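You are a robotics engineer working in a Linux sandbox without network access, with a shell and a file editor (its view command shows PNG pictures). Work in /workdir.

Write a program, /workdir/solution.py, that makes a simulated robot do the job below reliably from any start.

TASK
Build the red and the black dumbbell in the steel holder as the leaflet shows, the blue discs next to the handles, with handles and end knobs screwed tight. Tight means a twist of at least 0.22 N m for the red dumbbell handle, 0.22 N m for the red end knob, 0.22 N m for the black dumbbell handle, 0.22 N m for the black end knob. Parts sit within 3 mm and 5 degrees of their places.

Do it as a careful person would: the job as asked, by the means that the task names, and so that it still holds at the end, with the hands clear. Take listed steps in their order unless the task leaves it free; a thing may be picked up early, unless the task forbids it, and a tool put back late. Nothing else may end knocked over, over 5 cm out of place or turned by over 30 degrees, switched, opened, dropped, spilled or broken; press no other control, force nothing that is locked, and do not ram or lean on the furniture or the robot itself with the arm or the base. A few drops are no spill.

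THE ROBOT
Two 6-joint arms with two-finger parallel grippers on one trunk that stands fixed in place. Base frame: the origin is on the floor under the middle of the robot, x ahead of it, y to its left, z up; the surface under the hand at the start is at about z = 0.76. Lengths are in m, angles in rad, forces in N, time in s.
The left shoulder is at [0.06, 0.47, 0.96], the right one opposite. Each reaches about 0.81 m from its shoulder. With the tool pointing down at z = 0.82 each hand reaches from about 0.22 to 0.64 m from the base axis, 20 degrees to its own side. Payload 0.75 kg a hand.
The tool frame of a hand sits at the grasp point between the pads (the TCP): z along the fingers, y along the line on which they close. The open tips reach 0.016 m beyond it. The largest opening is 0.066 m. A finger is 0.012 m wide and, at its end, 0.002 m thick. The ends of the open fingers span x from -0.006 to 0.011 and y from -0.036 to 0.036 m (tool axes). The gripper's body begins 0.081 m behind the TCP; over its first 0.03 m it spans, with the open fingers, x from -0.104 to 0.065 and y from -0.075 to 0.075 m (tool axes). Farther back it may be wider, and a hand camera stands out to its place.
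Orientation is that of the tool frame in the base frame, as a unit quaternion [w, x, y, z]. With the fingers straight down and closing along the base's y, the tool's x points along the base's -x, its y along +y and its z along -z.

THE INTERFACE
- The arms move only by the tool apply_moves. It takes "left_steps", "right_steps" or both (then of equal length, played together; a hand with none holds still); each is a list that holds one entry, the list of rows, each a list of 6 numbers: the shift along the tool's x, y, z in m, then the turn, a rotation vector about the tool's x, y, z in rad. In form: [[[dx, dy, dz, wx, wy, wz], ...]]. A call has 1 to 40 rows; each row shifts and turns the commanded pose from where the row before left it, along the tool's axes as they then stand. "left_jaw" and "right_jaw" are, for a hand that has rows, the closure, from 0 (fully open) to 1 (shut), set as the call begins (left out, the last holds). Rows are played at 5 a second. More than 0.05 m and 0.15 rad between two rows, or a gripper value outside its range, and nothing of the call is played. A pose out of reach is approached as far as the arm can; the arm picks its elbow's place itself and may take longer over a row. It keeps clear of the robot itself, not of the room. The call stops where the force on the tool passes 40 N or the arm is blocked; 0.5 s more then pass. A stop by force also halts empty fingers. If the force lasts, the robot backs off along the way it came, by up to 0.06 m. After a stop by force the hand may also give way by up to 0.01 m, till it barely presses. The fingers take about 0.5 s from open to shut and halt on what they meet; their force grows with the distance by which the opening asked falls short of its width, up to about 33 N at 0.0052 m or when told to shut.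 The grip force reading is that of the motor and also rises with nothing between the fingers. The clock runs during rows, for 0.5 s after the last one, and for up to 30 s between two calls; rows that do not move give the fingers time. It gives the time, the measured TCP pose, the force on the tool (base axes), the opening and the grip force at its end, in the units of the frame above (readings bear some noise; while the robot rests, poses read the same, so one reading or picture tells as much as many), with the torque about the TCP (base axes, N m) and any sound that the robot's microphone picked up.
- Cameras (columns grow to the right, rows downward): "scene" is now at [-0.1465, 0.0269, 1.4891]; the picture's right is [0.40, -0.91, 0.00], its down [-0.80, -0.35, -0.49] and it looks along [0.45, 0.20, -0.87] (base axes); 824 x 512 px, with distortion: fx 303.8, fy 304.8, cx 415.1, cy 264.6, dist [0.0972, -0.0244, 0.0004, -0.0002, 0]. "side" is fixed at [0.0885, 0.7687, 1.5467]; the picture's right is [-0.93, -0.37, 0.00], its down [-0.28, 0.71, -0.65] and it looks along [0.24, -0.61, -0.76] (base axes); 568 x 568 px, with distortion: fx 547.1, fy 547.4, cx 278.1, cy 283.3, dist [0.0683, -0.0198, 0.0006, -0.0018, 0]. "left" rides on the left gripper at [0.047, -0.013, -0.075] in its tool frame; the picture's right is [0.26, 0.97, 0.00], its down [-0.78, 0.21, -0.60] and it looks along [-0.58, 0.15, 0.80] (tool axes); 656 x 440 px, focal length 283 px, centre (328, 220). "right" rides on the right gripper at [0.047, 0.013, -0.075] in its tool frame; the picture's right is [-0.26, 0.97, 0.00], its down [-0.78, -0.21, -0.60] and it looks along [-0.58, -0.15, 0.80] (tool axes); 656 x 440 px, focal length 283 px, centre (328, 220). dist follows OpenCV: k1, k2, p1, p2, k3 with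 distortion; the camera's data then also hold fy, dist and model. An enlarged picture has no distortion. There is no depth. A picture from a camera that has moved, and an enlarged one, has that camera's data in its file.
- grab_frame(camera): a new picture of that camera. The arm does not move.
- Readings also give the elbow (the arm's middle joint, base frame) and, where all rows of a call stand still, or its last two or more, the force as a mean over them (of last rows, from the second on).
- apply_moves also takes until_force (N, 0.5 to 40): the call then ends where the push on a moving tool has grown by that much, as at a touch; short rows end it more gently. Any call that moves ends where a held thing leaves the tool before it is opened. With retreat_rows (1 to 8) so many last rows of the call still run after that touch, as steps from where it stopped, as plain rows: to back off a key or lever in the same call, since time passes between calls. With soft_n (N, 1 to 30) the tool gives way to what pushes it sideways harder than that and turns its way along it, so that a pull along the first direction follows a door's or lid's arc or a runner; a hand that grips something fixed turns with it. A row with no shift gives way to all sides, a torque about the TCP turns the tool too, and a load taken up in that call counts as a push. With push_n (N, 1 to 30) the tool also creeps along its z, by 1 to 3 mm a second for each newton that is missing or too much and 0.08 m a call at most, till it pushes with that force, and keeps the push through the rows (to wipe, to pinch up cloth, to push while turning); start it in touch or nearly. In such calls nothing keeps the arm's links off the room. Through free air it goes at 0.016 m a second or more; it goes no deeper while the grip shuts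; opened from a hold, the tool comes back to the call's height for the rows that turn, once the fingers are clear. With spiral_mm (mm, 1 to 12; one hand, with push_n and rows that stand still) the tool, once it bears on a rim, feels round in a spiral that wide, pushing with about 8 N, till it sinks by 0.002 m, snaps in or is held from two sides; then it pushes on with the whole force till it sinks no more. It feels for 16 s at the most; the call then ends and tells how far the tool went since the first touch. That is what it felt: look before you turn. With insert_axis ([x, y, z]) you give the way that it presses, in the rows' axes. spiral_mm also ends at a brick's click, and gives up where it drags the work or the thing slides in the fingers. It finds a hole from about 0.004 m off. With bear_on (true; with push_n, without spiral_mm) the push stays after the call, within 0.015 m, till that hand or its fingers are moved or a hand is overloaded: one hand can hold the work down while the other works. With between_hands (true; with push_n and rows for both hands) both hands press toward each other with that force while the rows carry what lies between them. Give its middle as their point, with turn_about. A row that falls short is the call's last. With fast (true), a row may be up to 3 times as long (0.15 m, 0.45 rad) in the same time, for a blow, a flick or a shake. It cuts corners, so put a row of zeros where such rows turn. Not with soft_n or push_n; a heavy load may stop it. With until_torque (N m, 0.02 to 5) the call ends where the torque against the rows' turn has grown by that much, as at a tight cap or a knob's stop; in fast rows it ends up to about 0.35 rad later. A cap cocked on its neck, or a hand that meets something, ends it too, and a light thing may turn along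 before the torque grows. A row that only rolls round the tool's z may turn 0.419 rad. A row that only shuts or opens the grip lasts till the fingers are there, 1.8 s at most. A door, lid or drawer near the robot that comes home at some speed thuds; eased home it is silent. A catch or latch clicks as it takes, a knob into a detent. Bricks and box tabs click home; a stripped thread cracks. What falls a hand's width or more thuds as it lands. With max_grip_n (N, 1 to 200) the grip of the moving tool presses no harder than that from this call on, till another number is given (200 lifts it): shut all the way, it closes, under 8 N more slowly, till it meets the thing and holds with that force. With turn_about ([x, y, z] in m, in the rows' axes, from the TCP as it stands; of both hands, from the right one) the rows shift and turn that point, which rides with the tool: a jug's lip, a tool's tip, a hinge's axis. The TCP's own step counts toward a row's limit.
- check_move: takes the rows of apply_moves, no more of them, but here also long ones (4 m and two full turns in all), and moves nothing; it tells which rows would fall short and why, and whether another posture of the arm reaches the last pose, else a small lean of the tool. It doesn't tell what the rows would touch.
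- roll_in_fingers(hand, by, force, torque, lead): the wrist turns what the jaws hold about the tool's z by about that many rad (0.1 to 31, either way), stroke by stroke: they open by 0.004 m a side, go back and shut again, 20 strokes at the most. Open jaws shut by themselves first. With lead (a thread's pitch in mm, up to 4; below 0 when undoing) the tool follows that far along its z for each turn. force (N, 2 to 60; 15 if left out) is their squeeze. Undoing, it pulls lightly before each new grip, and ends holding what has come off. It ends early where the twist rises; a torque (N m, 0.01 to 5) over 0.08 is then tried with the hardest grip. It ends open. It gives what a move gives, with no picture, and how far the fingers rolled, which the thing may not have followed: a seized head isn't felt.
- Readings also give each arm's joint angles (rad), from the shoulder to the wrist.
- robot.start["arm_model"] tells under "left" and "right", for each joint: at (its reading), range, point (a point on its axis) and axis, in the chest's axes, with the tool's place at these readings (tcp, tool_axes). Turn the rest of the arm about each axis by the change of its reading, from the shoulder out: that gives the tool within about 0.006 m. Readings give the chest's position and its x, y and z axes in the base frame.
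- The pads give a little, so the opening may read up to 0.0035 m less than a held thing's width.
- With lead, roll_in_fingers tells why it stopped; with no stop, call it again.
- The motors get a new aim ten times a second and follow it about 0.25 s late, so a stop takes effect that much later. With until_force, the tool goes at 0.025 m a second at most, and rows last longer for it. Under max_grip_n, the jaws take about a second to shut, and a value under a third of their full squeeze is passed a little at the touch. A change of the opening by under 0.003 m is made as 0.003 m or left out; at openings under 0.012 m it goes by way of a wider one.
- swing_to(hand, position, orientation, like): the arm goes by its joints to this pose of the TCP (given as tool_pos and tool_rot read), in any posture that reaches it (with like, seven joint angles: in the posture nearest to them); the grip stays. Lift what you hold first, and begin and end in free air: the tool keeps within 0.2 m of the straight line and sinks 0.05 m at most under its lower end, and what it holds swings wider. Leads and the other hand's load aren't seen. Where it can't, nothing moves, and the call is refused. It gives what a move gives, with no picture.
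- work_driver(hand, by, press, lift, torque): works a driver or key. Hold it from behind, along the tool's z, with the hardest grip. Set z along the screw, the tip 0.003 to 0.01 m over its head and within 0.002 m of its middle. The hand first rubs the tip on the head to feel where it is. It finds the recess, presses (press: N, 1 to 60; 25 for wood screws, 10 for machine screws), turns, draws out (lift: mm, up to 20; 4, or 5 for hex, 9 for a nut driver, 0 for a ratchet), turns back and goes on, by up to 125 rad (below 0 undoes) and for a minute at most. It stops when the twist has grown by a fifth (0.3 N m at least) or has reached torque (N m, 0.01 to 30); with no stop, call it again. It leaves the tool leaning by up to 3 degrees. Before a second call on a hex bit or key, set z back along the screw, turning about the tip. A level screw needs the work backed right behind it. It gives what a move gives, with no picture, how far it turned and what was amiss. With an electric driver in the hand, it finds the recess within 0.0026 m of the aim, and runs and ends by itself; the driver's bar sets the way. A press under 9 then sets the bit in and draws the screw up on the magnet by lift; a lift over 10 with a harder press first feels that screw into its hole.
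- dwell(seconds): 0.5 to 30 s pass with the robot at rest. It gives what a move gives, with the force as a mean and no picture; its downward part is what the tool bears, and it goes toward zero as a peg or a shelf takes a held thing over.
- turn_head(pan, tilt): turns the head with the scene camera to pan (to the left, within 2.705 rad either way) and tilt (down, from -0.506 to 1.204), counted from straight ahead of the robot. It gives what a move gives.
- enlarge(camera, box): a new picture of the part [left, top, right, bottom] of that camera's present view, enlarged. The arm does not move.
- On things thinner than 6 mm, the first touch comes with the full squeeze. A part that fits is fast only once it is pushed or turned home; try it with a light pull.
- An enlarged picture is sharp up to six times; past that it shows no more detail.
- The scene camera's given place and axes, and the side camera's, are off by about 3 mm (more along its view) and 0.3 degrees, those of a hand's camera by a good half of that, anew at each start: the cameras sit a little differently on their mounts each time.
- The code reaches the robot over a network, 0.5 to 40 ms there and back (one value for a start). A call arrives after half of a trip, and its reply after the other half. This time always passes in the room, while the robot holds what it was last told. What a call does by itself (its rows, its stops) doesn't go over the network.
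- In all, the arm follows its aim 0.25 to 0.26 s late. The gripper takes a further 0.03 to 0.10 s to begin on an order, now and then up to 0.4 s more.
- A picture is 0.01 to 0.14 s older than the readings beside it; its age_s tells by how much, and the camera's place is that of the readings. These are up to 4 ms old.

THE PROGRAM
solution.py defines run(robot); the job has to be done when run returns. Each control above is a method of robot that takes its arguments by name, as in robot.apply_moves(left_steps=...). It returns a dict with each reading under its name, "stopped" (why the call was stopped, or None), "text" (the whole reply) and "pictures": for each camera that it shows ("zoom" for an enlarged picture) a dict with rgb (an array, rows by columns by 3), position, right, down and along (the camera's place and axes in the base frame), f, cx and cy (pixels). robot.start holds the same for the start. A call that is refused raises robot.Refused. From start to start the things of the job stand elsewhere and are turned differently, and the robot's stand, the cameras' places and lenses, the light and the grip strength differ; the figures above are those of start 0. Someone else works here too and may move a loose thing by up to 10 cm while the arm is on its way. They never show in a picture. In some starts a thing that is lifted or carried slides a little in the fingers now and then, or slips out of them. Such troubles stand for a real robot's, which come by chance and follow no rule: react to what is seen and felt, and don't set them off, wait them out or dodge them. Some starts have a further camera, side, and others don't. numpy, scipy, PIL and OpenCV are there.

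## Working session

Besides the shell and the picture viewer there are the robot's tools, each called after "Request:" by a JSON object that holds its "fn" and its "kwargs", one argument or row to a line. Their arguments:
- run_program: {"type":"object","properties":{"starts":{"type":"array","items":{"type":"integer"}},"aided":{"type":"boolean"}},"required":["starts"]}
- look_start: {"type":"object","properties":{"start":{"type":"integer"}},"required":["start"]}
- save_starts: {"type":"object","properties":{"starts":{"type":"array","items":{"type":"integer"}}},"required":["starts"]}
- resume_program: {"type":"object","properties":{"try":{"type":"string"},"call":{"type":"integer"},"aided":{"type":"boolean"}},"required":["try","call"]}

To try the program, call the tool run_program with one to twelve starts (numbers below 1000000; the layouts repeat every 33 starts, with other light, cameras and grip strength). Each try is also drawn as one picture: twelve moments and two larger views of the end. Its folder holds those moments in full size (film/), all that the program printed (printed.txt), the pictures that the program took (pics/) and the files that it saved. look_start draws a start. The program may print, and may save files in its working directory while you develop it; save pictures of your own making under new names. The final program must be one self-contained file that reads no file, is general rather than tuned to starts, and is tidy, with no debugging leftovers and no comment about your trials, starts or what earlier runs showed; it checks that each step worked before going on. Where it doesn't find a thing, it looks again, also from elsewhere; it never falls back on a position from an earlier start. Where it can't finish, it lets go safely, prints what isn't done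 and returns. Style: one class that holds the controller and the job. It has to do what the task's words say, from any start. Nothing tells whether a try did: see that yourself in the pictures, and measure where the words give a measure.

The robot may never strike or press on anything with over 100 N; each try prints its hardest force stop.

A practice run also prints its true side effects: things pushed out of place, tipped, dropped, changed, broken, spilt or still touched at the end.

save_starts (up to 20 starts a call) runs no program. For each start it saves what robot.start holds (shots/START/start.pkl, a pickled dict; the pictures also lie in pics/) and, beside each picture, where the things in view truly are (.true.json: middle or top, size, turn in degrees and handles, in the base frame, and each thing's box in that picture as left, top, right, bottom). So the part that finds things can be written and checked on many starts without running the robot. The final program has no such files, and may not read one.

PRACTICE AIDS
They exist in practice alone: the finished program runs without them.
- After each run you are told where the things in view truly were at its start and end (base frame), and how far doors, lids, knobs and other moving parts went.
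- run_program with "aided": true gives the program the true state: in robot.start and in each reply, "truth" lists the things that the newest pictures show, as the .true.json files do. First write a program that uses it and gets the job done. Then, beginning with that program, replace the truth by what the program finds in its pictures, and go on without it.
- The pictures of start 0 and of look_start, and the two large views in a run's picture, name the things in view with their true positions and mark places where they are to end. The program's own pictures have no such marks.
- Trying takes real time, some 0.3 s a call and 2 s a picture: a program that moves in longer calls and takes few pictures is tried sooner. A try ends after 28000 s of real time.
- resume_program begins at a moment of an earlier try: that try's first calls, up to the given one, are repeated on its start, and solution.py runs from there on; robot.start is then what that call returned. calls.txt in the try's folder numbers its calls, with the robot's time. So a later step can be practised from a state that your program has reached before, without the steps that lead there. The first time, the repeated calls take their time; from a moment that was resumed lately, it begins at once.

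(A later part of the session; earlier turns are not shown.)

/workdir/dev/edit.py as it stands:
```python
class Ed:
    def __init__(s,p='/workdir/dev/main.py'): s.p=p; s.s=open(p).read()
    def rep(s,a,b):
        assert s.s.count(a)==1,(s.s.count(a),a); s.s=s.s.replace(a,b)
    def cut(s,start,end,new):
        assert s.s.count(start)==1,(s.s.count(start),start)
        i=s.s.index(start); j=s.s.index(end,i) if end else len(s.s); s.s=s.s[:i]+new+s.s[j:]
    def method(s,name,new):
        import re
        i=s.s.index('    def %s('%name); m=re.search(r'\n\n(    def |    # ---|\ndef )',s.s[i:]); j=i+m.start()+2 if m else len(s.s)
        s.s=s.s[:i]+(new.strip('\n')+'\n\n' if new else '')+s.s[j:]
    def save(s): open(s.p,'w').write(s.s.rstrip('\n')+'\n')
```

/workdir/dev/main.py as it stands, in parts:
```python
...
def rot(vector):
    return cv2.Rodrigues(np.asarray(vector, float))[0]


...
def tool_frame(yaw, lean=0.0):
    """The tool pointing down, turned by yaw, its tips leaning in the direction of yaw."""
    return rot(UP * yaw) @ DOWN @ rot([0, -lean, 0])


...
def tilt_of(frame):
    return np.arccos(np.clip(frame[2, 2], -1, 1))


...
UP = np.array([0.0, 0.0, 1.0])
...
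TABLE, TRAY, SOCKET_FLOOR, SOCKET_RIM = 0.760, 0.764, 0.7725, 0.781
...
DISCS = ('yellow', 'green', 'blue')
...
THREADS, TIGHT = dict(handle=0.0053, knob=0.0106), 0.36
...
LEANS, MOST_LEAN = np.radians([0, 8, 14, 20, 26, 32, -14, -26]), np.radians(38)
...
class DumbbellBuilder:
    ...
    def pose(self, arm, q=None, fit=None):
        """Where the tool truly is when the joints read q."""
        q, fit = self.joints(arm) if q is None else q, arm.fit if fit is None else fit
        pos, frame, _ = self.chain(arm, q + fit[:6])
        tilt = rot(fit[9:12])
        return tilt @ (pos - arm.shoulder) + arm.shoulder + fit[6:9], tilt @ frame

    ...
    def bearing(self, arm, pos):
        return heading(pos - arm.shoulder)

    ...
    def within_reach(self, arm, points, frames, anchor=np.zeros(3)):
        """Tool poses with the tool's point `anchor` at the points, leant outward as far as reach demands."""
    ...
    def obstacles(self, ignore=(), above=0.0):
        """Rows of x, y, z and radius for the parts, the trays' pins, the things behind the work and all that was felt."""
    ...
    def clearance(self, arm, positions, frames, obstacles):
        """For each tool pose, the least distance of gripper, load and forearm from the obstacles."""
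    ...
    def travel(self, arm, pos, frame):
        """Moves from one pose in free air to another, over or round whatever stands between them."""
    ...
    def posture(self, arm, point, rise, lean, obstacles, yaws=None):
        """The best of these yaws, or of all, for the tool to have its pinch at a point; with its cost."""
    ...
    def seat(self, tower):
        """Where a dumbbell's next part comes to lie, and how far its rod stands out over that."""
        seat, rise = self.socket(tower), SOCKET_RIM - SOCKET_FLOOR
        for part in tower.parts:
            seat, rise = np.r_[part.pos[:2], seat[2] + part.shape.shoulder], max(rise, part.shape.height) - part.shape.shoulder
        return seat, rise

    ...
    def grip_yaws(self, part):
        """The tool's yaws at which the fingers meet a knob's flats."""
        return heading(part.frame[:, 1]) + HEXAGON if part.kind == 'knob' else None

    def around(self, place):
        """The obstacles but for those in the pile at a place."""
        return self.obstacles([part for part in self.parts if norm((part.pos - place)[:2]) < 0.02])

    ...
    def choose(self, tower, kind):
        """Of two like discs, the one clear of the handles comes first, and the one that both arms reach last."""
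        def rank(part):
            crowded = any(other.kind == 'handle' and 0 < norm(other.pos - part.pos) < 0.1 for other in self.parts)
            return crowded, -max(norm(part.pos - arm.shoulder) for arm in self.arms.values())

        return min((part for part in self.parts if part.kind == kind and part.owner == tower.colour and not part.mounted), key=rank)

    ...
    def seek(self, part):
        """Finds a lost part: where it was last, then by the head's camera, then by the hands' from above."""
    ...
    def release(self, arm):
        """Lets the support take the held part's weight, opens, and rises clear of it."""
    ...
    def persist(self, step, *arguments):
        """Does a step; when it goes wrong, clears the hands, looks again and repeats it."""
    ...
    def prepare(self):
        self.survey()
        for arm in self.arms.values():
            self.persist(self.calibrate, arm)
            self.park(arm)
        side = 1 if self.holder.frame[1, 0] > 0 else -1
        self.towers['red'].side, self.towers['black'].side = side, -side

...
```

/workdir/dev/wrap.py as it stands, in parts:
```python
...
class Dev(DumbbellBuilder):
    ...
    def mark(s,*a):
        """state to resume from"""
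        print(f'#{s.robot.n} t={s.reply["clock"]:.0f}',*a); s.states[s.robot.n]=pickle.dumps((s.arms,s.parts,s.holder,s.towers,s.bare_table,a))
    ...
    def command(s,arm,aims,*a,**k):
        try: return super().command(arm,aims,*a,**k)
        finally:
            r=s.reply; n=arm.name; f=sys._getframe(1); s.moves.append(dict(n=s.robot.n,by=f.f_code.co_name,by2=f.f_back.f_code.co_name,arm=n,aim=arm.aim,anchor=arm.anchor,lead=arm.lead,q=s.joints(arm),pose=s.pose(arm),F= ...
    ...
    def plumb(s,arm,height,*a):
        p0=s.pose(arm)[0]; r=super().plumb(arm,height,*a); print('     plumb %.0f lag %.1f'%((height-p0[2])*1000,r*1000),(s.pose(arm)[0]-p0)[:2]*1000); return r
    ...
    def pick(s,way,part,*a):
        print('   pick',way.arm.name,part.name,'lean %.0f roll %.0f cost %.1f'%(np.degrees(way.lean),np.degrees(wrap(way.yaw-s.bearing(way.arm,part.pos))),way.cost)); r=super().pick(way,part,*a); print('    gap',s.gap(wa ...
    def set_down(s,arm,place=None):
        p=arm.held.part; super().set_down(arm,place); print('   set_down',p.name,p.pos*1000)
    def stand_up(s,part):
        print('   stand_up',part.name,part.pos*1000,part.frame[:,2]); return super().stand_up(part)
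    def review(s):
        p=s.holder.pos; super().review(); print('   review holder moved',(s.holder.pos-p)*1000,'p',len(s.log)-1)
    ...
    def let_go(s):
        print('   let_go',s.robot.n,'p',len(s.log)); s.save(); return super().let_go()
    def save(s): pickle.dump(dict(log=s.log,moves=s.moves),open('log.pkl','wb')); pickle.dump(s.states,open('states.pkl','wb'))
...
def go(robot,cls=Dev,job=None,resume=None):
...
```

```bash
cd /workdir; python3 - <<'EOF'
import sys; sys.path.insert(0,'dev')
from edit import Ed
e=Ed()
e.rep('''        if part.kind in DISCS:
            self.plumb(arm, rest - (frame @ arm.held.pos)[2] - 0.001)
        self.release(arm)
''','''        if part.kind in DISCS:
            self.slide_down(arm, seat[2] - (frame @ arm.held.pos)[2] - 0.001)
        self.release(arm)

    def slide_down(self, arm, height):
        """Takes a disc down its rod in stages. Where it wedges, the hand eases off, and leaves the rest to its weight."""
        start = self.pose(arm, arm.anchor)[0][2]
        for stage in np.linspace(start, height, int((start - height) / 0.012) + 2)[1:]:
            lag = self.plumb(arm, stage)
            if lag > 0.01:
                return self.plumb(arm, stage + lag - 0.003)
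''')
e.rep("        tip, rest = seat + UP * rise, seat[2] + THREADS.get(part.kind, 0)\n","        tip = seat + UP * rise\n")
e.save()
EOF
cat > dev/drops.py <<'EOF'
from wrap import *
def drop(b,arm,rng,low,high):
    part=arm.held.part; p,m=b.pose(arm); share=rng.uniform(.2,.9)
    goal=p+(b.holder.pos-p)*share+np.r_[rng.uniform(-.04,.04,2),0]; goal[2]=TRAY+rng.uniform(low,high)+norm(arm.held.pos)
    yaw=b.bearing(arm,goal)+rng.uniform(-.5,.5); tilt=rng.uniform(.1,.6); a=rng.uniform(0,7); frame=rot(tilt*np.array([np.cos(a),np.sin(a),0]))@tool_frame(yaw)
    while b.clearance(arm,*b.within_reach(arm,goal,frame),b.obstacles())[0]<.03: goal[2]+=.02
    b.travel(arm,goal,frame); p,m=b.pose(arm); print('!drop',part.name,(p+m@arm.held.pos)*1000,'tilt %.0f'%np.degrees(tilt))
    b.command(arm,[arm.aim]*6,jaw=0)
    try: b.command(arm,[arm.aim]*4,jaw=1)
    except RuntimeError as e: print(e)
def recover(b,part):
    for _ in range(6):
        if part.lost: b.seek(part)
        if tilt_of(part.frame)>.1: b.stand_up(part); continue
        way=min((b.posture(arm,part.pos+UP*part.shape.grip[0],.03,lean,b.around(part.pos),b.grip_yaws(part)) for arm in b.arms.values() for lean in LEANS),key=lambda w:w.cost)
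        b.pick(way,part,part.shape.grip); b.set_down(way.arm); return
    raise RuntimeError('no recovery')
def job(b):
    rng=np.random.default_rng(int(b.robot.start['left_tool_pos'][0]*1e4+b.robot.start['right_tool_pos'][1]*1e5+1e6)); b.prepare()
    import main; main.ATTEMPTS=3
    for kind in rng.permutation(['end','handle','knob',rng.choice(DISCS)]):
        part=b.choose(b.towers[rng.choice(['red','black'])],kind); b.mark(part.name)
        try:
            b.let_go()
            way=min((b.posture(arm,part.pos+UP*part.shape.grip[0],.03,lean,b.around(part.pos),b.grip_yaws(part)) for arm in b.arms.values() for lean in LEANS),key=lambda w:w.cost)
            b.pick(way,part,part.shape.grip); drop(b,way.arm,rng,.05,.12 if kind in('end','handle') else .22)
            b.let_go(); b.review(); b.mark('recover',part.name)
            b.persist(recover,b,part); print('!recovered',part.name)
        except RuntimeError as e: print('!failed',part.name,e)
        b.save()
    b.let_go()
EOF
cat > solution.py <<'EOF'
import sys; sys.path.insert(0,'/workdir/dev')
from drops import *
def run(robot): go(robot,job=job)
EOF
```

```text
(no output)
```

Request:
{"fn": "run_program", "kwargs": {
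  "starts": [0,3,4,6,7,9],
  "aided": true
}}

```text
start 0: the program ran to its end; ended at 638 s after 289 calls; force stops 3, the hardest at 52 N; side effects: none; picture: runs/029_start0/film.png
truly, at the start (base frame, m): steel dumbbell holder middle [0.366, 0.149, 0.77], turned 8.0 degrees; red dumbbell end middle [0.441, 0.45, 0.809], turned -87.0 degrees; small weight disc middle [0.277, 0.53, 0.771], turned -87.0 degrees; middle weight disc middle [0.365, -0.115, 0.773], turned -90.0 degrees; large weight disc middle [0.365, 0.358, 0.774], turned -87.0 degrees; large weight disc middle [0.285, -0.027, 0.774], turned -90.0 degrees; middle weight disc middle [0.285, -0.203, 0.773], turned -90.0 degrees; small weight disc middle [0.281, 0.442, 0.771], turned -87.0 degrees; black dumbbell end middle [0.445, -0.115, 0.809], turned -90.0 degrees; small weight disc middle [0.365, -0.203, 0.771], turned -90.0 degrees; middle weight disc middle [0.361, 0.446, 0.773], turned -87.0 degrees; large weight disc middle [0.285, 0.354, 0.774], turned -87.0 degrees; large weight disc middle [0.285, -0.115, 0.774], turned -90.0 degrees; middle weight disc middle [0.357, 0.534, 0.773], turned -87.0 degrees; small weight disc middle [0.365, -0.027, 0.771], turned -90.0 degrees; red dumbbell handle middle [0.437, 0.538, 0.86], turned -87.0 degrees
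truly, at the end (base frame, m): steel dumbbell holder middle [0.366, 0.149, 0.77], turned 8.0 degrees; red dumbbell end middle [0.432, 0.477, 0.779], turned -19.0 degrees; small weight disc middle [0.277, 0.53, 0.771], turned -87.0 degrees; middle weight disc middle [0.365, -0.115, 0.773], turned -90.0 degrees; large weight disc middle [0.365, 0.357, 0.774], turned -89.0 degrees; large weight disc middle [0.285, -0.027, 0.774], turned -90.0 degrees; middle weight disc middle [0.285, -0.203, 0.773], turned -90.0 degrees; small weight disc middle [0.281, 0.442, 0.771], turned -87.0 degrees; black dumbbell end middle [0.445, -0.115, 0.809], turned -90.0 degrees; small weight disc middle [0.365, -0.203, 0.771], turned -90.0 degrees; middle weight disc middle [0.4, 0.649, 0.769], turned -126.0 degrees; large weight disc middle [0.285, 0.354, 0.774], turned -87.0 degrees; large weight disc middle [0.285, -0.115, 0.774], turned -90.0 degrees; middle weight disc middle [0.357, 0.534, 0.773], turned -87.0 degrees; small weight disc middle [0.365, -0.027, 0.771], turned -90.0 degrees; red dumbbell handle middle [0.437, 0.538, 0.86], turned -85.0 degrees
74.76 847.01] tilt 9
the red end slipped out of the left hand
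   let_go 263 p 55
   review holder moved [0. 0. 0.] p 55
#268 t=591 recover red end
    inspect red end False 0.87 moved [0. 0. 0.] err None tilt 0 None p 56
    inspect red end True 0.70 moved [15.95 64.1  22.11] err [ 1.22 -0.28 -3.19] tilt 103 103 p 58
   stand_up red end [413.71 438.07 786.11] [ 0.44  0.87 -0.23]
   pick left red end lean -8 roll 68 cost 11.9
   >> 277 ['stops so far: 1, the hardest at 46 N', 'stopped in row 31 (left hand): the force on the tool passed its limit at 46 N (the readings are from after the stop); the commanded pose is now the measured one']
Trouble: the left arm was stopped: stopped in row 31 (left hand): the force on the tool passed its limit at 46 N (the readings are from after the stop); the commanded pose is now the measured one.
   let_go 277 p 59
   >> 278 ['stops so far: 1, the hardest at 46 N']
   >> 279 ['stops so far: 1, the hardest at 46 N']
   review holder moved [0. 0. 0.] p 59
   stand_up red end [413.71 438.07 786.11] [ 0.44  0.87 -0.23]
   pick left red end lean -8 roll 68 cost 11.9
   >> 282 ['stops so far: 2, the hardest at 46 N', 'stopped in row 22 (left hand): the force on the tool passed its limit at 46 N (the readings are from after the stop); the commanded pose is now the measured one']
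Trouble: the left arm was stopped: stopped in row 22 (left hand): the force on the tool passed its limit at 46 N (the readings are from after the stop); the commanded pose is now the measured one.
   let_go 282 p 60
   >> 283 ['stops so far: 2, the hardest at 46 N']
   >> 284 ['stops so far: 2, the hardest at 46 N']
   review holder moved [0. 0. 0.] p 60
   stand_up red end [413.71 438.07 786.11] [ 0.44  0.87 -0.23]
   pick left red end lean -8 roll 68 cost 11.9
   >> 287 ['stops so far: 3, the hardest at 52 N', 'stopped in row 22 (left hand): the force on the tool passed its limit at 52 N (the readings are from after the stop); the commanded pose is now the measured one']
Trouble: the left arm was stopped: stopped in row 22 (left hand): the force on the tool passed its limit at 52 N (the readings are from after the stop); the commanded pose is now the measured one.
!failed red end the left arm was stopped: stopped in row 22 (left hand): the force on the tool passed its limit at 52 N (the readings are from after the stop); the commanded pose is now the measured one
   let_go 287 p 61
   >> 288 ['stops so far: 3, the hardest at 52 N']
END 289 cpu 50 [0, 0]

start 3: the program ran to its end; ended at 598 s after 280 calls; force stops 0; side effects: none; picture: runs/029_start3/film.png
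truly, at the start (base frame, m): steel dumbbell holder middle [0.438, 0.164, 0.77], turned 40.0 degrees; red dumbbell end middle [0.494, 0.459, 0.809], turned -93.0 degrees; small weight disc middle [0.339, 0.555, 0.771], turned -93.0 degrees; middle weight disc middle [0.415, -0.115, 0.773], turned -90.0 degrees; large weight disc middle [0.41, 0.375, 0.774], turned -93.0 degrees; large weight disc middle [0.335, -0.027, 0.774], turned -90.0 degrees; middle weight disc middle [0.335, -0.203, 0.773], turned -90.0 degrees; small weight disc middle [0.334, 0.467, 0.771], turned -93.0 degrees; black dumbbell end middle [0.495, -0.115, 0.809], turned -90.0 degrees; small weight disc middle [0.415, -0.203, 0.771], turned -90.0 degrees; middle weight disc middle [0.414, 0.463, 0.773], turned -93.0 degrees; large weight disc middle [0.33, 0.379, 0.774], turned -93.0 degrees; large weight disc middle [0.335, -0.115, 0.774], turned -90.0 degrees; middle weight disc middle [0.419, 0.551, 0.773], turned -93.0 degrees; small weight disc middle [0.415, -0.027, 0.771], turned -90.0 degrees; red dumbbell handle middle [0.499, 0.547, 0.86], turned -93.0 degrees
truly, at the end (base frame, m): steel dumbbell holder middle [0.438, 0.164, 0.77], turned 40.0 degrees; red dumbbell end middle [0.323, 0.205, 0.805], turned -46.0 degrees; small weight disc middle [0.499, 0.501, 0.771], turned -121.0 degrees; middle weight disc middle [0.415, -0.115, 0.773], turned -90.0 degrees; large weight disc middle [0.411, 0.374, 0.774], turned -93.0 degrees; large weight disc middle [0.335, -0.027, 0.774], turned -90.0 degrees; middle weight disc middle [0.335, -0.203, 0.773], turned -90.0 degrees; small weight disc middle [0.336, 0.467, 0.771], turned -93.0 degrees; black dumbbell end middle [0.495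, -0.115, 0.809], turned -90.0 degrees; small weight disc middle [0.415, -0.203, 0.771], turned -90.0 degrees; middle weight disc middle [0.415, 0.462, 0.773], turned -94.0 degrees; large weight disc middle [0.331, 0.379, 0.774], turned -93.0 degrees; large weight disc middle [0.335, -0.115, 0.774], turned -90.0 degrees; middle weight disc middle [0.421, 0.55, 0.773], turned -93.0 degrees; small weight disc middle [0.415, -0.027, 0.771], turned -90.0 degrees; red dumbbell handle middle [0.4, 0.279, 0.856], turned -19.0 degrees
 plumb 49 lag -3.5 [-1.6   1.58]
   set_down red end [326.1  199.21 760.  ]
    inspect red end True 0.73 moved [-0.44  0.54  0.14] err [ 1.75 -5.35 -0.36] tilt 0 0 p 48
   pick left red end lean 0 roll 0 cost 0.0
    locate red end True 0.87 moved [-0.27  0.15 -0.09] err [ 1.49 -5.2  -0.45] tilt 0 0 p 49
     align 4 [ 0.31  0.39 -0.5 ] [ 0.07 -0.22 -0.19]
     plumb -8 lag -0.3 [-0.23  0.47]
     plumb 35 lag -1.7 [ 0.72 -0.09]
    gap 0.0113
    hold True 0.87 [-0.11  0.03 81.63] d [-0.94 -0.05 -0.03] [-0.   -0.4   0.12] err [ 1.55 -5.15  0.13] tilt 0.6 1 p 50
    hold True 0.87 [-0.11  0.03 81.63] d [ 0.   -0.01  0.  ] [ 0.01 -0.03  0.02] err [ 1.57 -5.23  0.27] tilt 1.3 1 p 51
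     align 1 [ 0.25 -0.19  0.24] [-0.17 -0.03  0.09]
     plumb -13 lag 1.2 [-0.19  0.23]
     plumb 46 lag -4.5 [-0.55  0.62]
   set_down red end [325.12 199.69 760.  ]
!recovered red end
#233 t=497 yellow disc of the red dumbbell
   let_go 233 p 52
   pick left yellow disc of the red dumbbell lean 0 roll 0 cost 0.0
    locate yellow disc of the red dumbbell True 0.90 moved [ 0.34 -0.77 -0.05] err [-0.23 -4.9   0.45] tilt 0 0 p 52
     align 3 [0.84 0.33 0.76] [-0.03 -0.18  0.06]
     plumb -18 lag 0.1 [-0.65  0.22]
     plumb 35 lag -0.8 [0.09 0.44]
    gap 0.0473
!drop yellow disc of the red dumbbell [406.84 354.24 947.49] tilt 25
   >> 246 ['heard: thud']
the yellow disc of the red dumbbell slipped out of the left hand
   let_go 247 p 53
   review holder moved [0. 0. 0.] p 53
#252 t=536 recover yellow disc of the red dumbbell
    inspect yellow disc of the red dumbbell True 0.78 moved [ 7.2  -2.22 21.01] err [ 0.75 -4.76  0.51] tilt 0 0 p 54
   pick left yellow disc of the red dumbbell lean -14 roll 75 cost 1.9
    locate yellow disc of the red dumbbell True 0.93 moved [ 0.14 -0.09 -0.29] err [ 0.89 -4.85  0.22] tilt 0 0 p 55
     align 7 [ 0.59  0.62 -0.25] [ 0.07 -0.09 -0.11]
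     plumb -17 lag -0.6 [-1.89 -0.46]
     plumb 35 lag -3.1 [0.85 0.16]
    gap 0.0477
    hold True 0.92 [-1.57 -0.03 16.44] d [ 0.05 -0.01  0.19] [ 0.19  0.03 -0.  ] err [ 0.84 -4.52 -0.04] tilt 0.1 0 p 56
    hold True 0.92 [-1.59 -0.03 16.46] d [-0.02  0.    0.02] [-0.04 -0.02  0.  ] err [ 0.68 -4.75 -0.12] tilt 0.4 0 p 57
     align 2 [ 0.41 -1.07 -1.08] [ 0.24 -0.02 -0.43]
     plumb -12 lag 1.3 [-0.68 -0.28]
     plumb 34 lag -4.6 [-0.11  1.14]
   set_down yellow disc of the red dumbbell [496.84 498.26 764.  ]
!recovered yellow disc of the red dumbbell
   let_go 278 p 58
END 280 cpu 45 [0, 0]

start 4: the program ran to its end; ended at 1066 s after 478 calls; force stops 0; side effects: none; picture: runs/029_start4/film.png
truly, at the start (base frame, m): steel dumbbell holder middle [0.386, -0.136, 0.77], turned -150.0 degrees; red dumbbell end middle [0.445, 0.135, 0.809], turned -90.0 degrees; small weight disc middle [0.285, 0.223, 0.771], turned -90.0 degrees; middle weight disc middle [0.365, -0.415, 0.773], turned -90.0 degrees; large weight disc middle [0.365, 0.047, 0.774], turned -90.0 degrees; large weight disc middle [0.285, -0.327, 0.774], turned -90.0 degrees; middle weight disc middle [0.285, -0.503, 0.773], turned -90.0 degrees; small weight disc middle [0.285, 0.135, 0.771], turned -90.0 degrees; black dumbbell end middle [0.445, -0.415, 0.809], turned -90.0 degrees; small weight disc middle [0.365, -0.503, 0.771], turned -90.0 degrees; middle weight disc middle [0.365, 0.135, 0.773], turned -90.0 degrees; large weight disc middle [0.285, 0.047, 0.774], turned -90.0 degrees; large weight disc middle [0.285, -0.415, 0.774], turned -90.0 degrees; middle weight disc middle [0.365, 0.223, 0.773], turned -90.0 degrees; small weight disc middle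 [0.365, -0.327, 0.771], turned -90.0 degrees; red dumbbell handle middle [0.445, 0.223, 0.86], turned -90.0 degrees
truly, at the end (base frame, m): steel dumbbell holder middle [0.386, -0.136, 0.77], turned -150.0 degrees; red dumbbell end middle [0.323, -0.053, 0.805], turned 109.0 degrees; small weight disc middle [0.285, 0.223, 0.771], turned -90.0 degrees; middle weight disc middle [0.365, -0.415, 0.773], turned -90.0 degrees; large weight disc middle [0.366, 0.047, 0.774], turned -90.0 degrees; large weight disc middle [0.285, -0.327, 0.774], turned -90.0 degrees; middle weight disc middle [0.285, -0.503, 0.773], turned -90.0 degrees; small weight disc middle [0.285, 0.135, 0.771], turned -90.0 degrees; black dumbbell end middle [0.445, -0.415, 0.809], turned -90.0 degrees; small weight disc middle [0.365, -0.503, 0.771], turned -90.0 degrees; middle weight disc middle [0.365, 0.137, 0.773], turned -90.0 degrees; large weight disc middle [0.285, 0.047, 0.774], turned -90.0 degrees; large weight disc middle [0.285, -0.415, 0.774], turned -90.0 degrees; middle weight disc middle [0.365, 0.223, 0.773], turned -90.0 degrees; small weight disc middle [0.365, -0.327, 0.771], turned -90.0 degrees; red dumbbell handle middle [0.446, 0.179, 0.86], turned -88.0 degrees
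 moved [-8.41  3.97 20.93] err [1.78 2.42 1.62] tilt 90 90 p 85
   stand_up red handle [472.27  13.18 784.93] [-0.16  0.99  0.01]
   pick left red handle lean -8 roll 147 cost 4.3
    locate red handle True 0.73 moved [-0.57  0.1  -1.04] err [1.13 2.5  0.63] tilt 90 90 p 86
     align 4 [ 0.48 -0.09  0.41] [ 0.12 -0.04  0.12]
     plumb -17 lag -0.0 [-0.2   0.39]
     plumb 154 lag -5.7 [ 1.26 -1.8 ]
    gap 0.0378
    hold True 0.76 [ -8.57   0.09 121.7 ] d [-85.46   0.42  22.55] [ -0.15 -46.02   0.06] err [-0.1   2.65 -0.41] tilt 1.3 1 p 87
    hold True 0.86 [ -8.36   0.13 120.32] d [ 0.21  0.04 -1.38] [-0.07 -0.07 -0.  ] err [-0.99  2.5  -0.02] tilt 1.4 1 p 88
    hold True 0.86 [ -8.35   0.19 120.3 ] d [ 0.01  0.05 -0.02] [-0.02  0.   -0.  ] err [0.64 2.48 1.41] tilt 1.1 1 p 89
     align 1 [-0.26  0.93 -1.64] [-0.14 -0.02  0.09]
     plumb -11 lag 2.8 [ 0.52 -0.02]
     plumb -6 lag 5.3 [-0.21 -1.  ]
     plumb 117 lag -10.2 [ 1.47 -0.26]
   set_down red handle [446.94 181.17 764.  ]
    inspect red handle True 0.81 moved [-0.22  1.32  1.38] err [0.38 2.78 0.87] tilt 0 0 p 90
   pick left red handle lean 0 roll 0 cost 0.0
    locate red handle True 0.82 moved [-0.45 -0.1   0.18] err [-0.01  2.73  1.05] tilt 0 0 p 91
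     align 3 [ 0.05 -0.29 -2.53] [-0.09  0.23 -0.18]
     plumb -5 lag 2.5 [-0.1   0.11]
     plumb -5 lag 2.1 [ 0.6  -0.18]
     plumb 36 lag -2.1 [-1.03  0.41]
    gap 0.0114
    hold True 0.88 [  2.04   0.72 146.73] d [-0.25 -0.78 -0.04] [ 0.34 -0.16 -0.  ] err [-0.23  2.78  1.07] tilt 0.5 1 p 92
    hold True 0.88 [  1.98   0.69 146.87] d [-0.06 -0.03  0.14] [ 0.02 -0.02 -0.  ] err [-0.06  2.73  1.36] tilt 0.9 1 p 93
     align 3 [-0.29  0.65 -2.84] [ 0.43 -0.03  0.16]
     plumb -10 lag 2.5 [ 0.66 -0.2 ]
     plumb 83 lag -7.5 [-0.39 -0.29]
   set_down red handle [448.14 182.26 764.  ]
!recovered red handle
#464 t=1028 blue disc of the red dumbbell
   let_go 464 p 94
   pick left blue disc of the red dumbbell lean 0 roll 15 cost 0.0
    locate blue disc of the red dumbbell True 0.94 moved [-0.49  0.24  0.77] err [1.   3.51 0.77] tilt 0 0 p 94
     align 2 [-0.24  0.35 -1.78] [0.17 0.18 0.09]
     plumb -20 lag 1.1 [ 0.42 -0.24]
     plumb 35 lag -5.9 [-1.03  0.97]
    gap 0.0564
   >> 475 ['stopped in row 4 (left hand): the held thing left the tool; the commanded pose is now the measured one']
!failed blue disc of the red dumbbell the blue disc of the red dumbbell slipped out of the left hand
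   let_go 475 p 95
END 478 cpu 83 [0, 0]

start 6: the program ran to its end; ended at 689 s after 323 calls; force stops 0; side effects: none; picture: runs/029_start6/film.png
truly, at the start (base frame, m): steel dumbbell holder middle [0.352, 0.154, 0.77], turned 161.0 degrees; red dumbbell end middle [0.441, 0.449, 0.809], turned -91.0 degrees; small weight disc middle [0.282, 0.541, 0.771], turned -91.0 degrees; middle weight disc middle [0.365, -0.115, 0.773], turned -90.0 degrees; large weight disc middle [0.359, 0.363, 0.774], turned -91.0 degrees; large weight disc middle [0.285, -0.027, 0.774], turned -90.0 degrees; middle weight disc middle [0.285, -0.203, 0.773], turned -90.0 degrees; small weight disc middle [0.281, 0.453, 0.771], turned -91.0 degrees; black dumbbell end middle [0.445, -0.115, 0.809], turned -90.0 degrees; small weight disc middle [0.365, -0.203, 0.771], turned -90.0 degrees; middle weight disc middle [0.361, 0.451, 0.773], turned -91.0 degrees; large weight disc middle [0.279, 0.365, 0.774], turned -91.0 degrees; large weight disc middle [0.285, -0.115, 0.774], turned -90.0 degrees; middle weight disc middle [0.362, 0.539, 0.773], turned -91.0 degrees; small weight disc middle [0.365, -0.027, 0.771], turned -90.0 degrees; red dumbbell handle middle [0.442, 0.537, 0.86], turned -91.0 degrees
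truly, at the end (base frame, m): steel dumbbell holder middle [0.352, 0.154, 0.77], turned 160.0 degrees; red dumbbell end middle [0.441, 0.45, 0.809], turned -91.0 degrees; small weight disc middle [0.282, 0.541, 0.771], turned -91.0 degrees; middle weight disc middle [0.365, -0.115, 0.773], turned -90.0 degrees; large weight disc middle [0.359, 0.363, 0.774], turned -91.0 degrees; large weight disc middle [0.285, -0.027, 0.774], turned -90.0 degrees; middle weight disc middle [0.285, -0.203, 0.773], turned -90.0 degrees; small weight disc middle [0.281, 0.453, 0.771], turned -91.0 degrees; black dumbbell end middle [0.372, 0.255, 0.805], turned 17.0 degrees; small weight disc middle [0.365, -0.203, 0.771], turned -90.0 degrees; middle weight disc middle [0.5, 0.081, 0.769], turned -173.0 degrees; large weight disc middle [0.279, 0.365, 0.774], turned -91.0 degrees; large weight disc middle [0.285, -0.115, 0.774], turned -90.0 degrees; middle weight disc middle [0.362, 0.539, 0.773], turned -91.0 degrees; small weight disc middle [0.365, -0.027, 0.771], turned -90.0 degrees; red dumbbell handle middle [0.525, 0.28, 0.856], turned -138.0 degrees
2 -0.06  0.33]
     plumb -12 lag 1.2 [ 1.44 -0.61]
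     plumb 82 lag -10.1 [ 1.21 -0.65]
   set_down red handle [527.27 272.61 760.  ]
!recovered red handle
#255 t=535 black end
   let_go 255 p 56
   pick right black end lean 0 roll 45 cost 0.3
    locate black end True 0.81 moved [ 0.88 -0.05 -0.45] err [-1.28 -5.77 -0.95] tilt 0 0 p 56
     align 7 [-0.02  0.14  0.96] [ 0.12 -0.13  0.15]
     plumb -9 lag 1.6 [0.28 0.07]
     plumb 35 lag -6.4 [-0.26 -0.06]
    gap 0.0113
!drop black end [399.18 128.46 860.7 ] tilt 7
the black end slipped out of the right hand
   let_go 273 p 57
   review holder moved [0. 0. 0.] p 57
#278 t=591 recover black end
    inspect black end True 0.44 moved [ 0.03 -5.84 33.38] err [ 1.29 -6.93 -0.94] tilt 106 106 p 58
   stand_up black end [400.38 124.71 797.38] [ 0.9   0.35 -0.28]
   pick left black end lean 8 roll -114 cost 4.3
    locate black end True 0.83 moved [ 0.16 -0.32  0.2 ] err [ 1.46 -7.09 -0.5 ] tilt 106 106 p 59
     align 4 [-1.23 -0.12 -2.13] [0.01 0.06 0.03]
     plumb -6 lag 1.5 [ 0.51 -0.31]
     plumb 100 lag -3.4 [-0.09 -6.86]
    gap 0.0116
    hold True 0.79 [-7.1   0.11 79.64] d [40.16 -0.45 21.84] [-3.02 39.34  7.82] err [ 1.04 -7.24 -0.29] tilt 13.6 14 p 60
    hold True 0.81 [-7.09  0.14 79.57] d [ 0.01  0.04 -0.06] [-0.11 -0.12 -0.04] err [ 0.12 -7.16 -1.25] tilt 13.7 14 p 61
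    hold True 0.88 [-7.1   0.15 79.56] d [-0.01  0.01 -0.02] [-0.05 -0.08 -0.01] err [ 2.18 -5.67 -0.41] tilt 2.0 2 p 62
     align 1 [ 0.46  0.95 -1.14] [-0.02 -0.1   0.11]
     plumb -12 lag 0.4 [ 0.65 -0.31]
     plumb 46 lag -4.9 [-1.4   0.51]
   set_down black end [376.12 250.27 760.  ]
    inspect black end True 0.34 moved [ 0.04  0.15 -0.44] err [ 2.19 -5.67 -0.94] tilt 0 0 p 63
   pick left black end lean 0 roll 0 cost 0.0
    locate black end True 0.84 moved [ 0.15 -0.02 -0.11] err [ 2.34 -5.69 -1.06] tilt 0 0 p 64
     align 1 [-0.27 -0.04 -0.91] [-0.02 -0.12  0.28]
     plumb -7 lag 0.6 [-1.48 -0.33]
     plumb 35 lag -2.3 [-0.01 -0.65]
    gap 0.0113
    hold True 0.83 [ 0.53  0.43 81.95] d [ 0.27  0.16 -0.25] [-0.04 -0.34  0.06] err [ 2.31 -6.07  0.06] tilt 0.4 1 p 65
    hold True 0.84 [ 0.53  0.42 81.97] d [ 0.   -0.01  0.02] [ 0.01  0.02 -0.01] err [ 1.94 -6.12 -0.74] tilt 0.9 1 p 66
     align 1 [-0.67 -0.47  0.3 ] [-0.29 -0.17  0.05]
     plumb -13 lag 0.5 [0.27 0.1 ]
     plumb 46 lag -5.2 [ 0.38 -0.18]
   set_down black end [374.6  249.27 760.  ]
!recovered black end
   let_go 321 p 67
END 323 cpu 53 [0, 0]

start 7: the program ran to its end; ended at 539 s after 262 calls; force stops 0; side effects: none; picture: runs/029_start7/film.png
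truly, at the start (base frame, m): steel dumbbell holder middle [0.409, 0.153, 0.77], turned -98.0 degrees; red dumbbell end middle [0.445, 0.435, 0.809], turned -90.0 degrees; small weight disc middle [0.285, 0.523, 0.771], turned -90.0 degrees; middle weight disc middle [0.365, -0.115, 0.773], turned -90.0 degrees; large weight disc middle [0.365, 0.347, 0.774], turned -90.0 degrees; large weight disc middle [0.285, -0.027, 0.774], turned -90.0 degrees; middle weight disc middle [0.285, -0.203, 0.773], turned -90.0 degrees; small weight disc middle [0.285, 0.435, 0.771], turned -90.0 degrees; black dumbbell end middle [0.445, -0.115, 0.809], turned -90.0 degrees; small weight disc middle [0.365, -0.203, 0.771], turned -90.0 degrees; middle weight disc middle [0.365, 0.435, 0.773], turned -90.0 degrees; large weight disc middle [0.285, 0.347, 0.774], turned -90.0 degrees; large weight disc middle [0.285, -0.115, 0.774], turned -90.0 degrees; middle weight disc middle [0.365, 0.523, 0.773], turned -90.0 degrees; small weight disc middle [0.365, -0.027, 0.771], turned -90.0 degrees; red dumbbell handle middle [0.445, 0.523, 0.86], turned -90.0 degrees
truly, at the end (base frame, m): steel dumbbell holder middle [0.409, 0.153, 0.77], turned -98.0 degrees; red dumbbell end middle [0.306, 0.128, 0.805], turned -56.0 degrees; small weight disc middle [0.287, 0.524, 0.771], turned -90.0 degrees; middle weight disc middle [0.365, -0.115, 0.773], turned -90.0 degrees; large weight disc middle [0.306, 0.227, 0.77], turned -146.0 degrees; large weight disc middle [0.285, -0.027, 0.774], turned -90.0 degrees; middle weight disc middle [0.285, -0.203, 0.773], turned -90.0 degrees; small weight disc middle [0.288, 0.436, 0.771], turned -90.0 degrees; black dumbbell end middle [0.445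, -0.115, 0.809], turned -90.0 degrees; small weight disc middle [0.365, -0.203, 0.771], turned -90.0 degrees; middle weight disc middle [0.367, 0.436, 0.773], turned -90.0 degrees; large weight disc middle [0.287, 0.348, 0.774], turned -90.0 degrees; large weight disc middle [0.285, -0.115, 0.774], turned -90.0 degrees; middle weight disc middle [0.367, 0.526, 0.773], turned -90.0 degrees; small weight disc middle [0.365, -0.027, 0.771], turned -90.0 degrees; red dumbbell handle middle [0.434, 0.627, 0.856], turned -12.0 degrees
e 0.87 [ 3.89  0.22 76.29] d [-0.02  0.01 -0.02] [-0.01 -0.01 -0.03] err [-5.91 -3.13 -1.02] tilt 1.4 1 p 46
     align 1 [-0.6   0.36 -0.86] [ 0.26  0.04 -0.18]
     plumb -12 lag 0.5 [-0.36  0.03]
     plumb 50 lag -6.2 [-0.97  1.22]
   set_down red end [298.85 125.79 760.  ]
    inspect red end True 0.51 moved [-0.17 -0.24 -0.32] err [-6.33 -2.47 -0.82] tilt 0 0 p 47
   pick left red end lean 0 roll 0 cost 0.0
    locate red end True 0.86 moved [ 0.34  0.14 -0.62] err [-5.99 -2.33 -1.44] tilt 0 0 p 48
     align 2 [-0.14 -0.15 -0.35] [0.11 0.15 0.09]
     plumb -8 lag 0.4 [ 0.24 -0.01]
     plumb 35 lag -2.9 [0.63 0.76]
    gap 0.0115
    hold True 0.85 [ 0.73  0.49 80.86] d [-0.14  0.24 -0.39] [-0.14 -0.27 -0.17] err [-6.05 -2.41 -0.93] tilt 0.6 1 p 49
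    hold True 0.85 [ 0.74  0.49 80.81] d [ 0.   -0.   -0.05] [-0.02 -0.    0.04] err [-6.36 -3.1  -0.15] tilt 1.1 1 p 50
     align 1 [ 0.71 -0.34 -0.62] [-0.14 -0.3   0.03]
     plumb -12 lag 0.5 [-0.45  0.22]
     plumb 45 lag -5.5 [-0.29  0.42]
   set_down red end [300.49 124.72 760.  ]
!recovered red end
#213 t=427 black knob
   let_go 213 p 51
   pick right black knob lean 8 roll -49 cost 0.5
    locate black knob True 0.80 moved [ 2.21 -0.11  0.23] err None tilt 0 None p 51
     align 3 [-0.41 -0.22 -0.68] [-0.21 -0.08 -0.18]
     plumb -22 lag 2.3 [0.55 0.87]
     plumb -5 lag 1.7 [-0.73 -0.76]
     plumb 35 lag -7.4 [-1.33 -0.43]
    gap 0.0418
!drop black knob [455.71 122.53 866.06] tilt 19
the black knob slipped out of the right hand
   let_go 228 p 52
   review holder moved [0. 0. 0.] p 52
#234 t=480 recover black knob
    inspect black knob False 0.80 moved [0. 0. 0.] err None tilt 0 None p 53
    inspect black knob True 0.45 moved [ 49.1  128.21  -3.93] err None tilt 1 None p 55
   pick left black knob lean -14 roll -141 cost 0.8
    locate black knob True 0.85 moved [ 0.12 -0.03 -0.1 ] err None tilt 1 None p 56
     align 2 [ 0.2  -0.38  0.32] [ 0.08 -0.22 -0.16]
     plumb -23 lag 0.5 [-0.23 -0.68]
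     plumb 35 lag -5.9 [-0.68 -0.54]
    gap 0.0418
    hold True 0.92 [ 0.16  0.11 17.82] d [0.48 0.01 0.08] [ 0.34  0.52 -0.  ] err None tilt 0.4 None p 57
    hold True 0.94 [ 0.17  0.13 17.83] d [0.01 0.02 0.01] [-0.06  0.08  0.  ] err None tilt 0.9 None p 58
     align 1 [ 0.35 -0.84 -0.3 ] [-0.38 -0.14 -0.11]
     plumb -13 lag 1.1 [-1.2   1.07]
     plumb 40 lag -3.9 [ 0.71 -0.88]
   set_down black knob [433.08 473.25 764.  ]
!recovered black knob
   let_go 260 p 59
END 262 cpu 45 [0, 0]

start 9: the program ran to its end; ended at 876 s after 400 calls; force stops 0; side effects: none; picture: runs/029_start9/film.png
truly, at the start (base frame, m): steel dumbbell holder middle [0.345, 0.17, 0.77], turned -161.0 degrees; red dumbbell end middle [0.447, 0.447, 0.809], turned -89.0 degrees; small weight disc middle [0.286, 0.533, 0.771], turned -89.0 degrees; middle weight disc middle [0.365, -0.115, 0.773], turned -90.0 degrees; large weight disc middle [0.368, 0.358, 0.774], turned -89.0 degrees; large weight disc middle [0.285, -0.027, 0.774], turned -90.0 degrees; middle weight disc middle [0.285, -0.203, 0.773], turned -90.0 degrees; small weight disc middle [0.287, 0.445, 0.771], turned -89.0 degrees; black dumbbell end middle [0.445, -0.115, 0.809], turned -90.0 degrees; small weight disc middle [0.365, -0.203, 0.771], turned -90.0 degrees; middle weight disc middle [0.367, 0.446, 0.773], turned -89.0 degrees; large weight disc middle [0.288, 0.357, 0.774], turned -89.0 degrees; large weight disc middle [0.285, -0.115, 0.774], turned -90.0 degrees; middle weight disc middle [0.366, 0.534, 0.773], turned -89.0 degrees; small weight disc middle [0.365, -0.027, 0.771], turned -90.0 degrees; red dumbbell handle middle [0.446, 0.535, 0.86], turned -89.0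 degrees
truly, at the end (base frame, m): steel dumbbell holder middle [0.345, 0.17, 0.77], turned -161.0 degrees; red dumbbell end middle [0.447, 0.447, 0.809], turned -89.0 degrees; small weight disc middle [0.286, 0.533, 0.771], turned -89.0 degrees; middle weight disc middle [0.365, -0.115, 0.773], turned -90.0 degrees; large weight disc middle [0.368, 0.358, 0.774], turned -89.0 degrees; large weight disc middle [0.283, -0.028, 0.774], turned -92.0 degrees; middle weight disc middle [0.499, 0.231, 0.769], turned -143.0 degrees; small weight disc middle [0.287, 0.445, 0.771], turned -89.0 degrees; black dumbbell end middle [0.276, 0.256, 0.805], turned 5.0 degrees; small weight disc middle [0.365, -0.203, 0.771], turned -90.0 degrees; middle weight disc middle [0.367, 0.446, 0.773], turned -89.0 degrees; large weight disc middle [0.288, 0.357, 0.774], turned -89.0 degrees; large weight disc middle [0.285, -0.115, 0.774], turned -90.0 degrees; middle weight disc middle [0.366, 0.534, 0.773], turned -89.0 degrees; small weight disc middle [0.366, -0.028, 0.771], turned -62.0 degrees; red dumbbell handle middle [0.446, 0.535, 0.86], turned -89.0 degrees
-0.03] err [-0.02 -5.18 -0.28] tilt 0 0 p 72
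     align 4 [-0.04 -0.41  0.2 ] [-0.21  0.06  0.11]
     plumb -20 lag -0.9 [0.07 0.32]
     plumb 35 lag -2.6 [-0.44  0.31]
    gap 0.0537
!drop green disc of the black dumbbell [339.89  66.94 878.78] tilt 8
   >> 346 ['heard: thud']
the green disc of the black dumbbell slipped out of the right hand
   let_go 347 p 73
   review holder moved [0. 0. 0.] p 73
#352 t=773 recover green disc of the black dumbbell
    inspect green disc of the black dumbbell True 0.57 moved [ 3.36 -9.07 -5.65] err [ 1.   -7.71 -4.3 ] tilt 44 0 p 74
   stand_up green disc of the black dumbbell [343.75  60.58 758.35] [-0.43  0.54  0.73]
   pick left green disc of the black dumbbell lean 8 roll 4 cost 0.2
    locate green disc of the black dumbbell True 0.50 moved [1.48 0.58 4.51] err [-0.08 -6.6  -3.1 ] tilt 70 0 p 75
     align 2 [ 0.46 -0.15 -2.32] [ 0.08 -0.12 -0.09]
     plumb -17 lag 3.3 [-0.55 -0.87]
     plumb -6 lag 6.2 [0. 0.]
     plumb -9 lag 9.2 [ 0.1 -0.1]
     plumb 44 lag -4.6 [-2.2   0.85]
    gap 0.0537
    hold False 0.30 [-5.07 -0.08 15.52] d [0. 0. 0.] [0. 0. 0.] err [-0.33 -5.08 -3.32] tilt 68.8 1 p 76
    hold False 0.39 [-5.07 -0.08 15.52] d [0. 0. 0.] [0. 0. 0.] err [ 2.44 -4.19 -0.89] tilt 24.6 45 p 77
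     align 2 [-0.    0.8  -1.79] [0.14 0.02 0.06]
     plumb -11 lag 6.6 [ 1.41 -0.09]
     plumb -10 lag 9.3 [ 1.4 -0.3]
     plumb -12 lag 9.0 [2.51 1.7 ]
     plumb 37 lag -7.1 [-6.69  3.12]
   set_down green disc of the black dumbbell [529.4  149.22 760.  ]
    inspect green disc of the black dumbbell True 0.91 moved [-2.11  3.68 -0.26] err [-0.71 -6.07 -0.51] tilt 0 0 p 78
   pick left green disc of the black dumbbell lean -14 roll -150 cost 1.1
    locate green disc of the black dumbbell True 0.92 moved [-0.25 -0.49  0.14] err [-0.95 -6.56 -0.37] tilt 0 0 p 79
     align 3 [ 0.41 -1.08  0.28] [-0.07  0.02  0.13]
     plumb -20 lag 0.8 [0.12 0.89]
     plumb 35 lag -6.7 [-1.43  0.52]
    gap 0.0532
    hold True 0.91 [-1.23  0.17 17.82] d [ 0.39  0.13 -0.22] [0.03 0.54 0.  ] err [-0.27 -6.18  0.26] tilt 0.3 1 p 80
    hold True 0.93 [-1.26  0.17 17.82] d [-0.03 -0.   -0.01] [ 0.07 -0.06  0.  ] err [-0.64 -6.24  0.46] tilt 1.0 1 p 81
     align 1 [-1.72 -0.16 -1.06] [ 0.1  -0.06 -0.1 ]
     plumb -12 lag 1.1 [ 0.21 -0.11]
     plumb 35 lag -8.7 [-2.6   1.84]
   set_down green disc of the black dumbbell [498.5  224.79 760.  ]
!recovered green disc of the black dumbbell
   let_go 398 p 82
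END 400 cpu 65 [0, 0]
```

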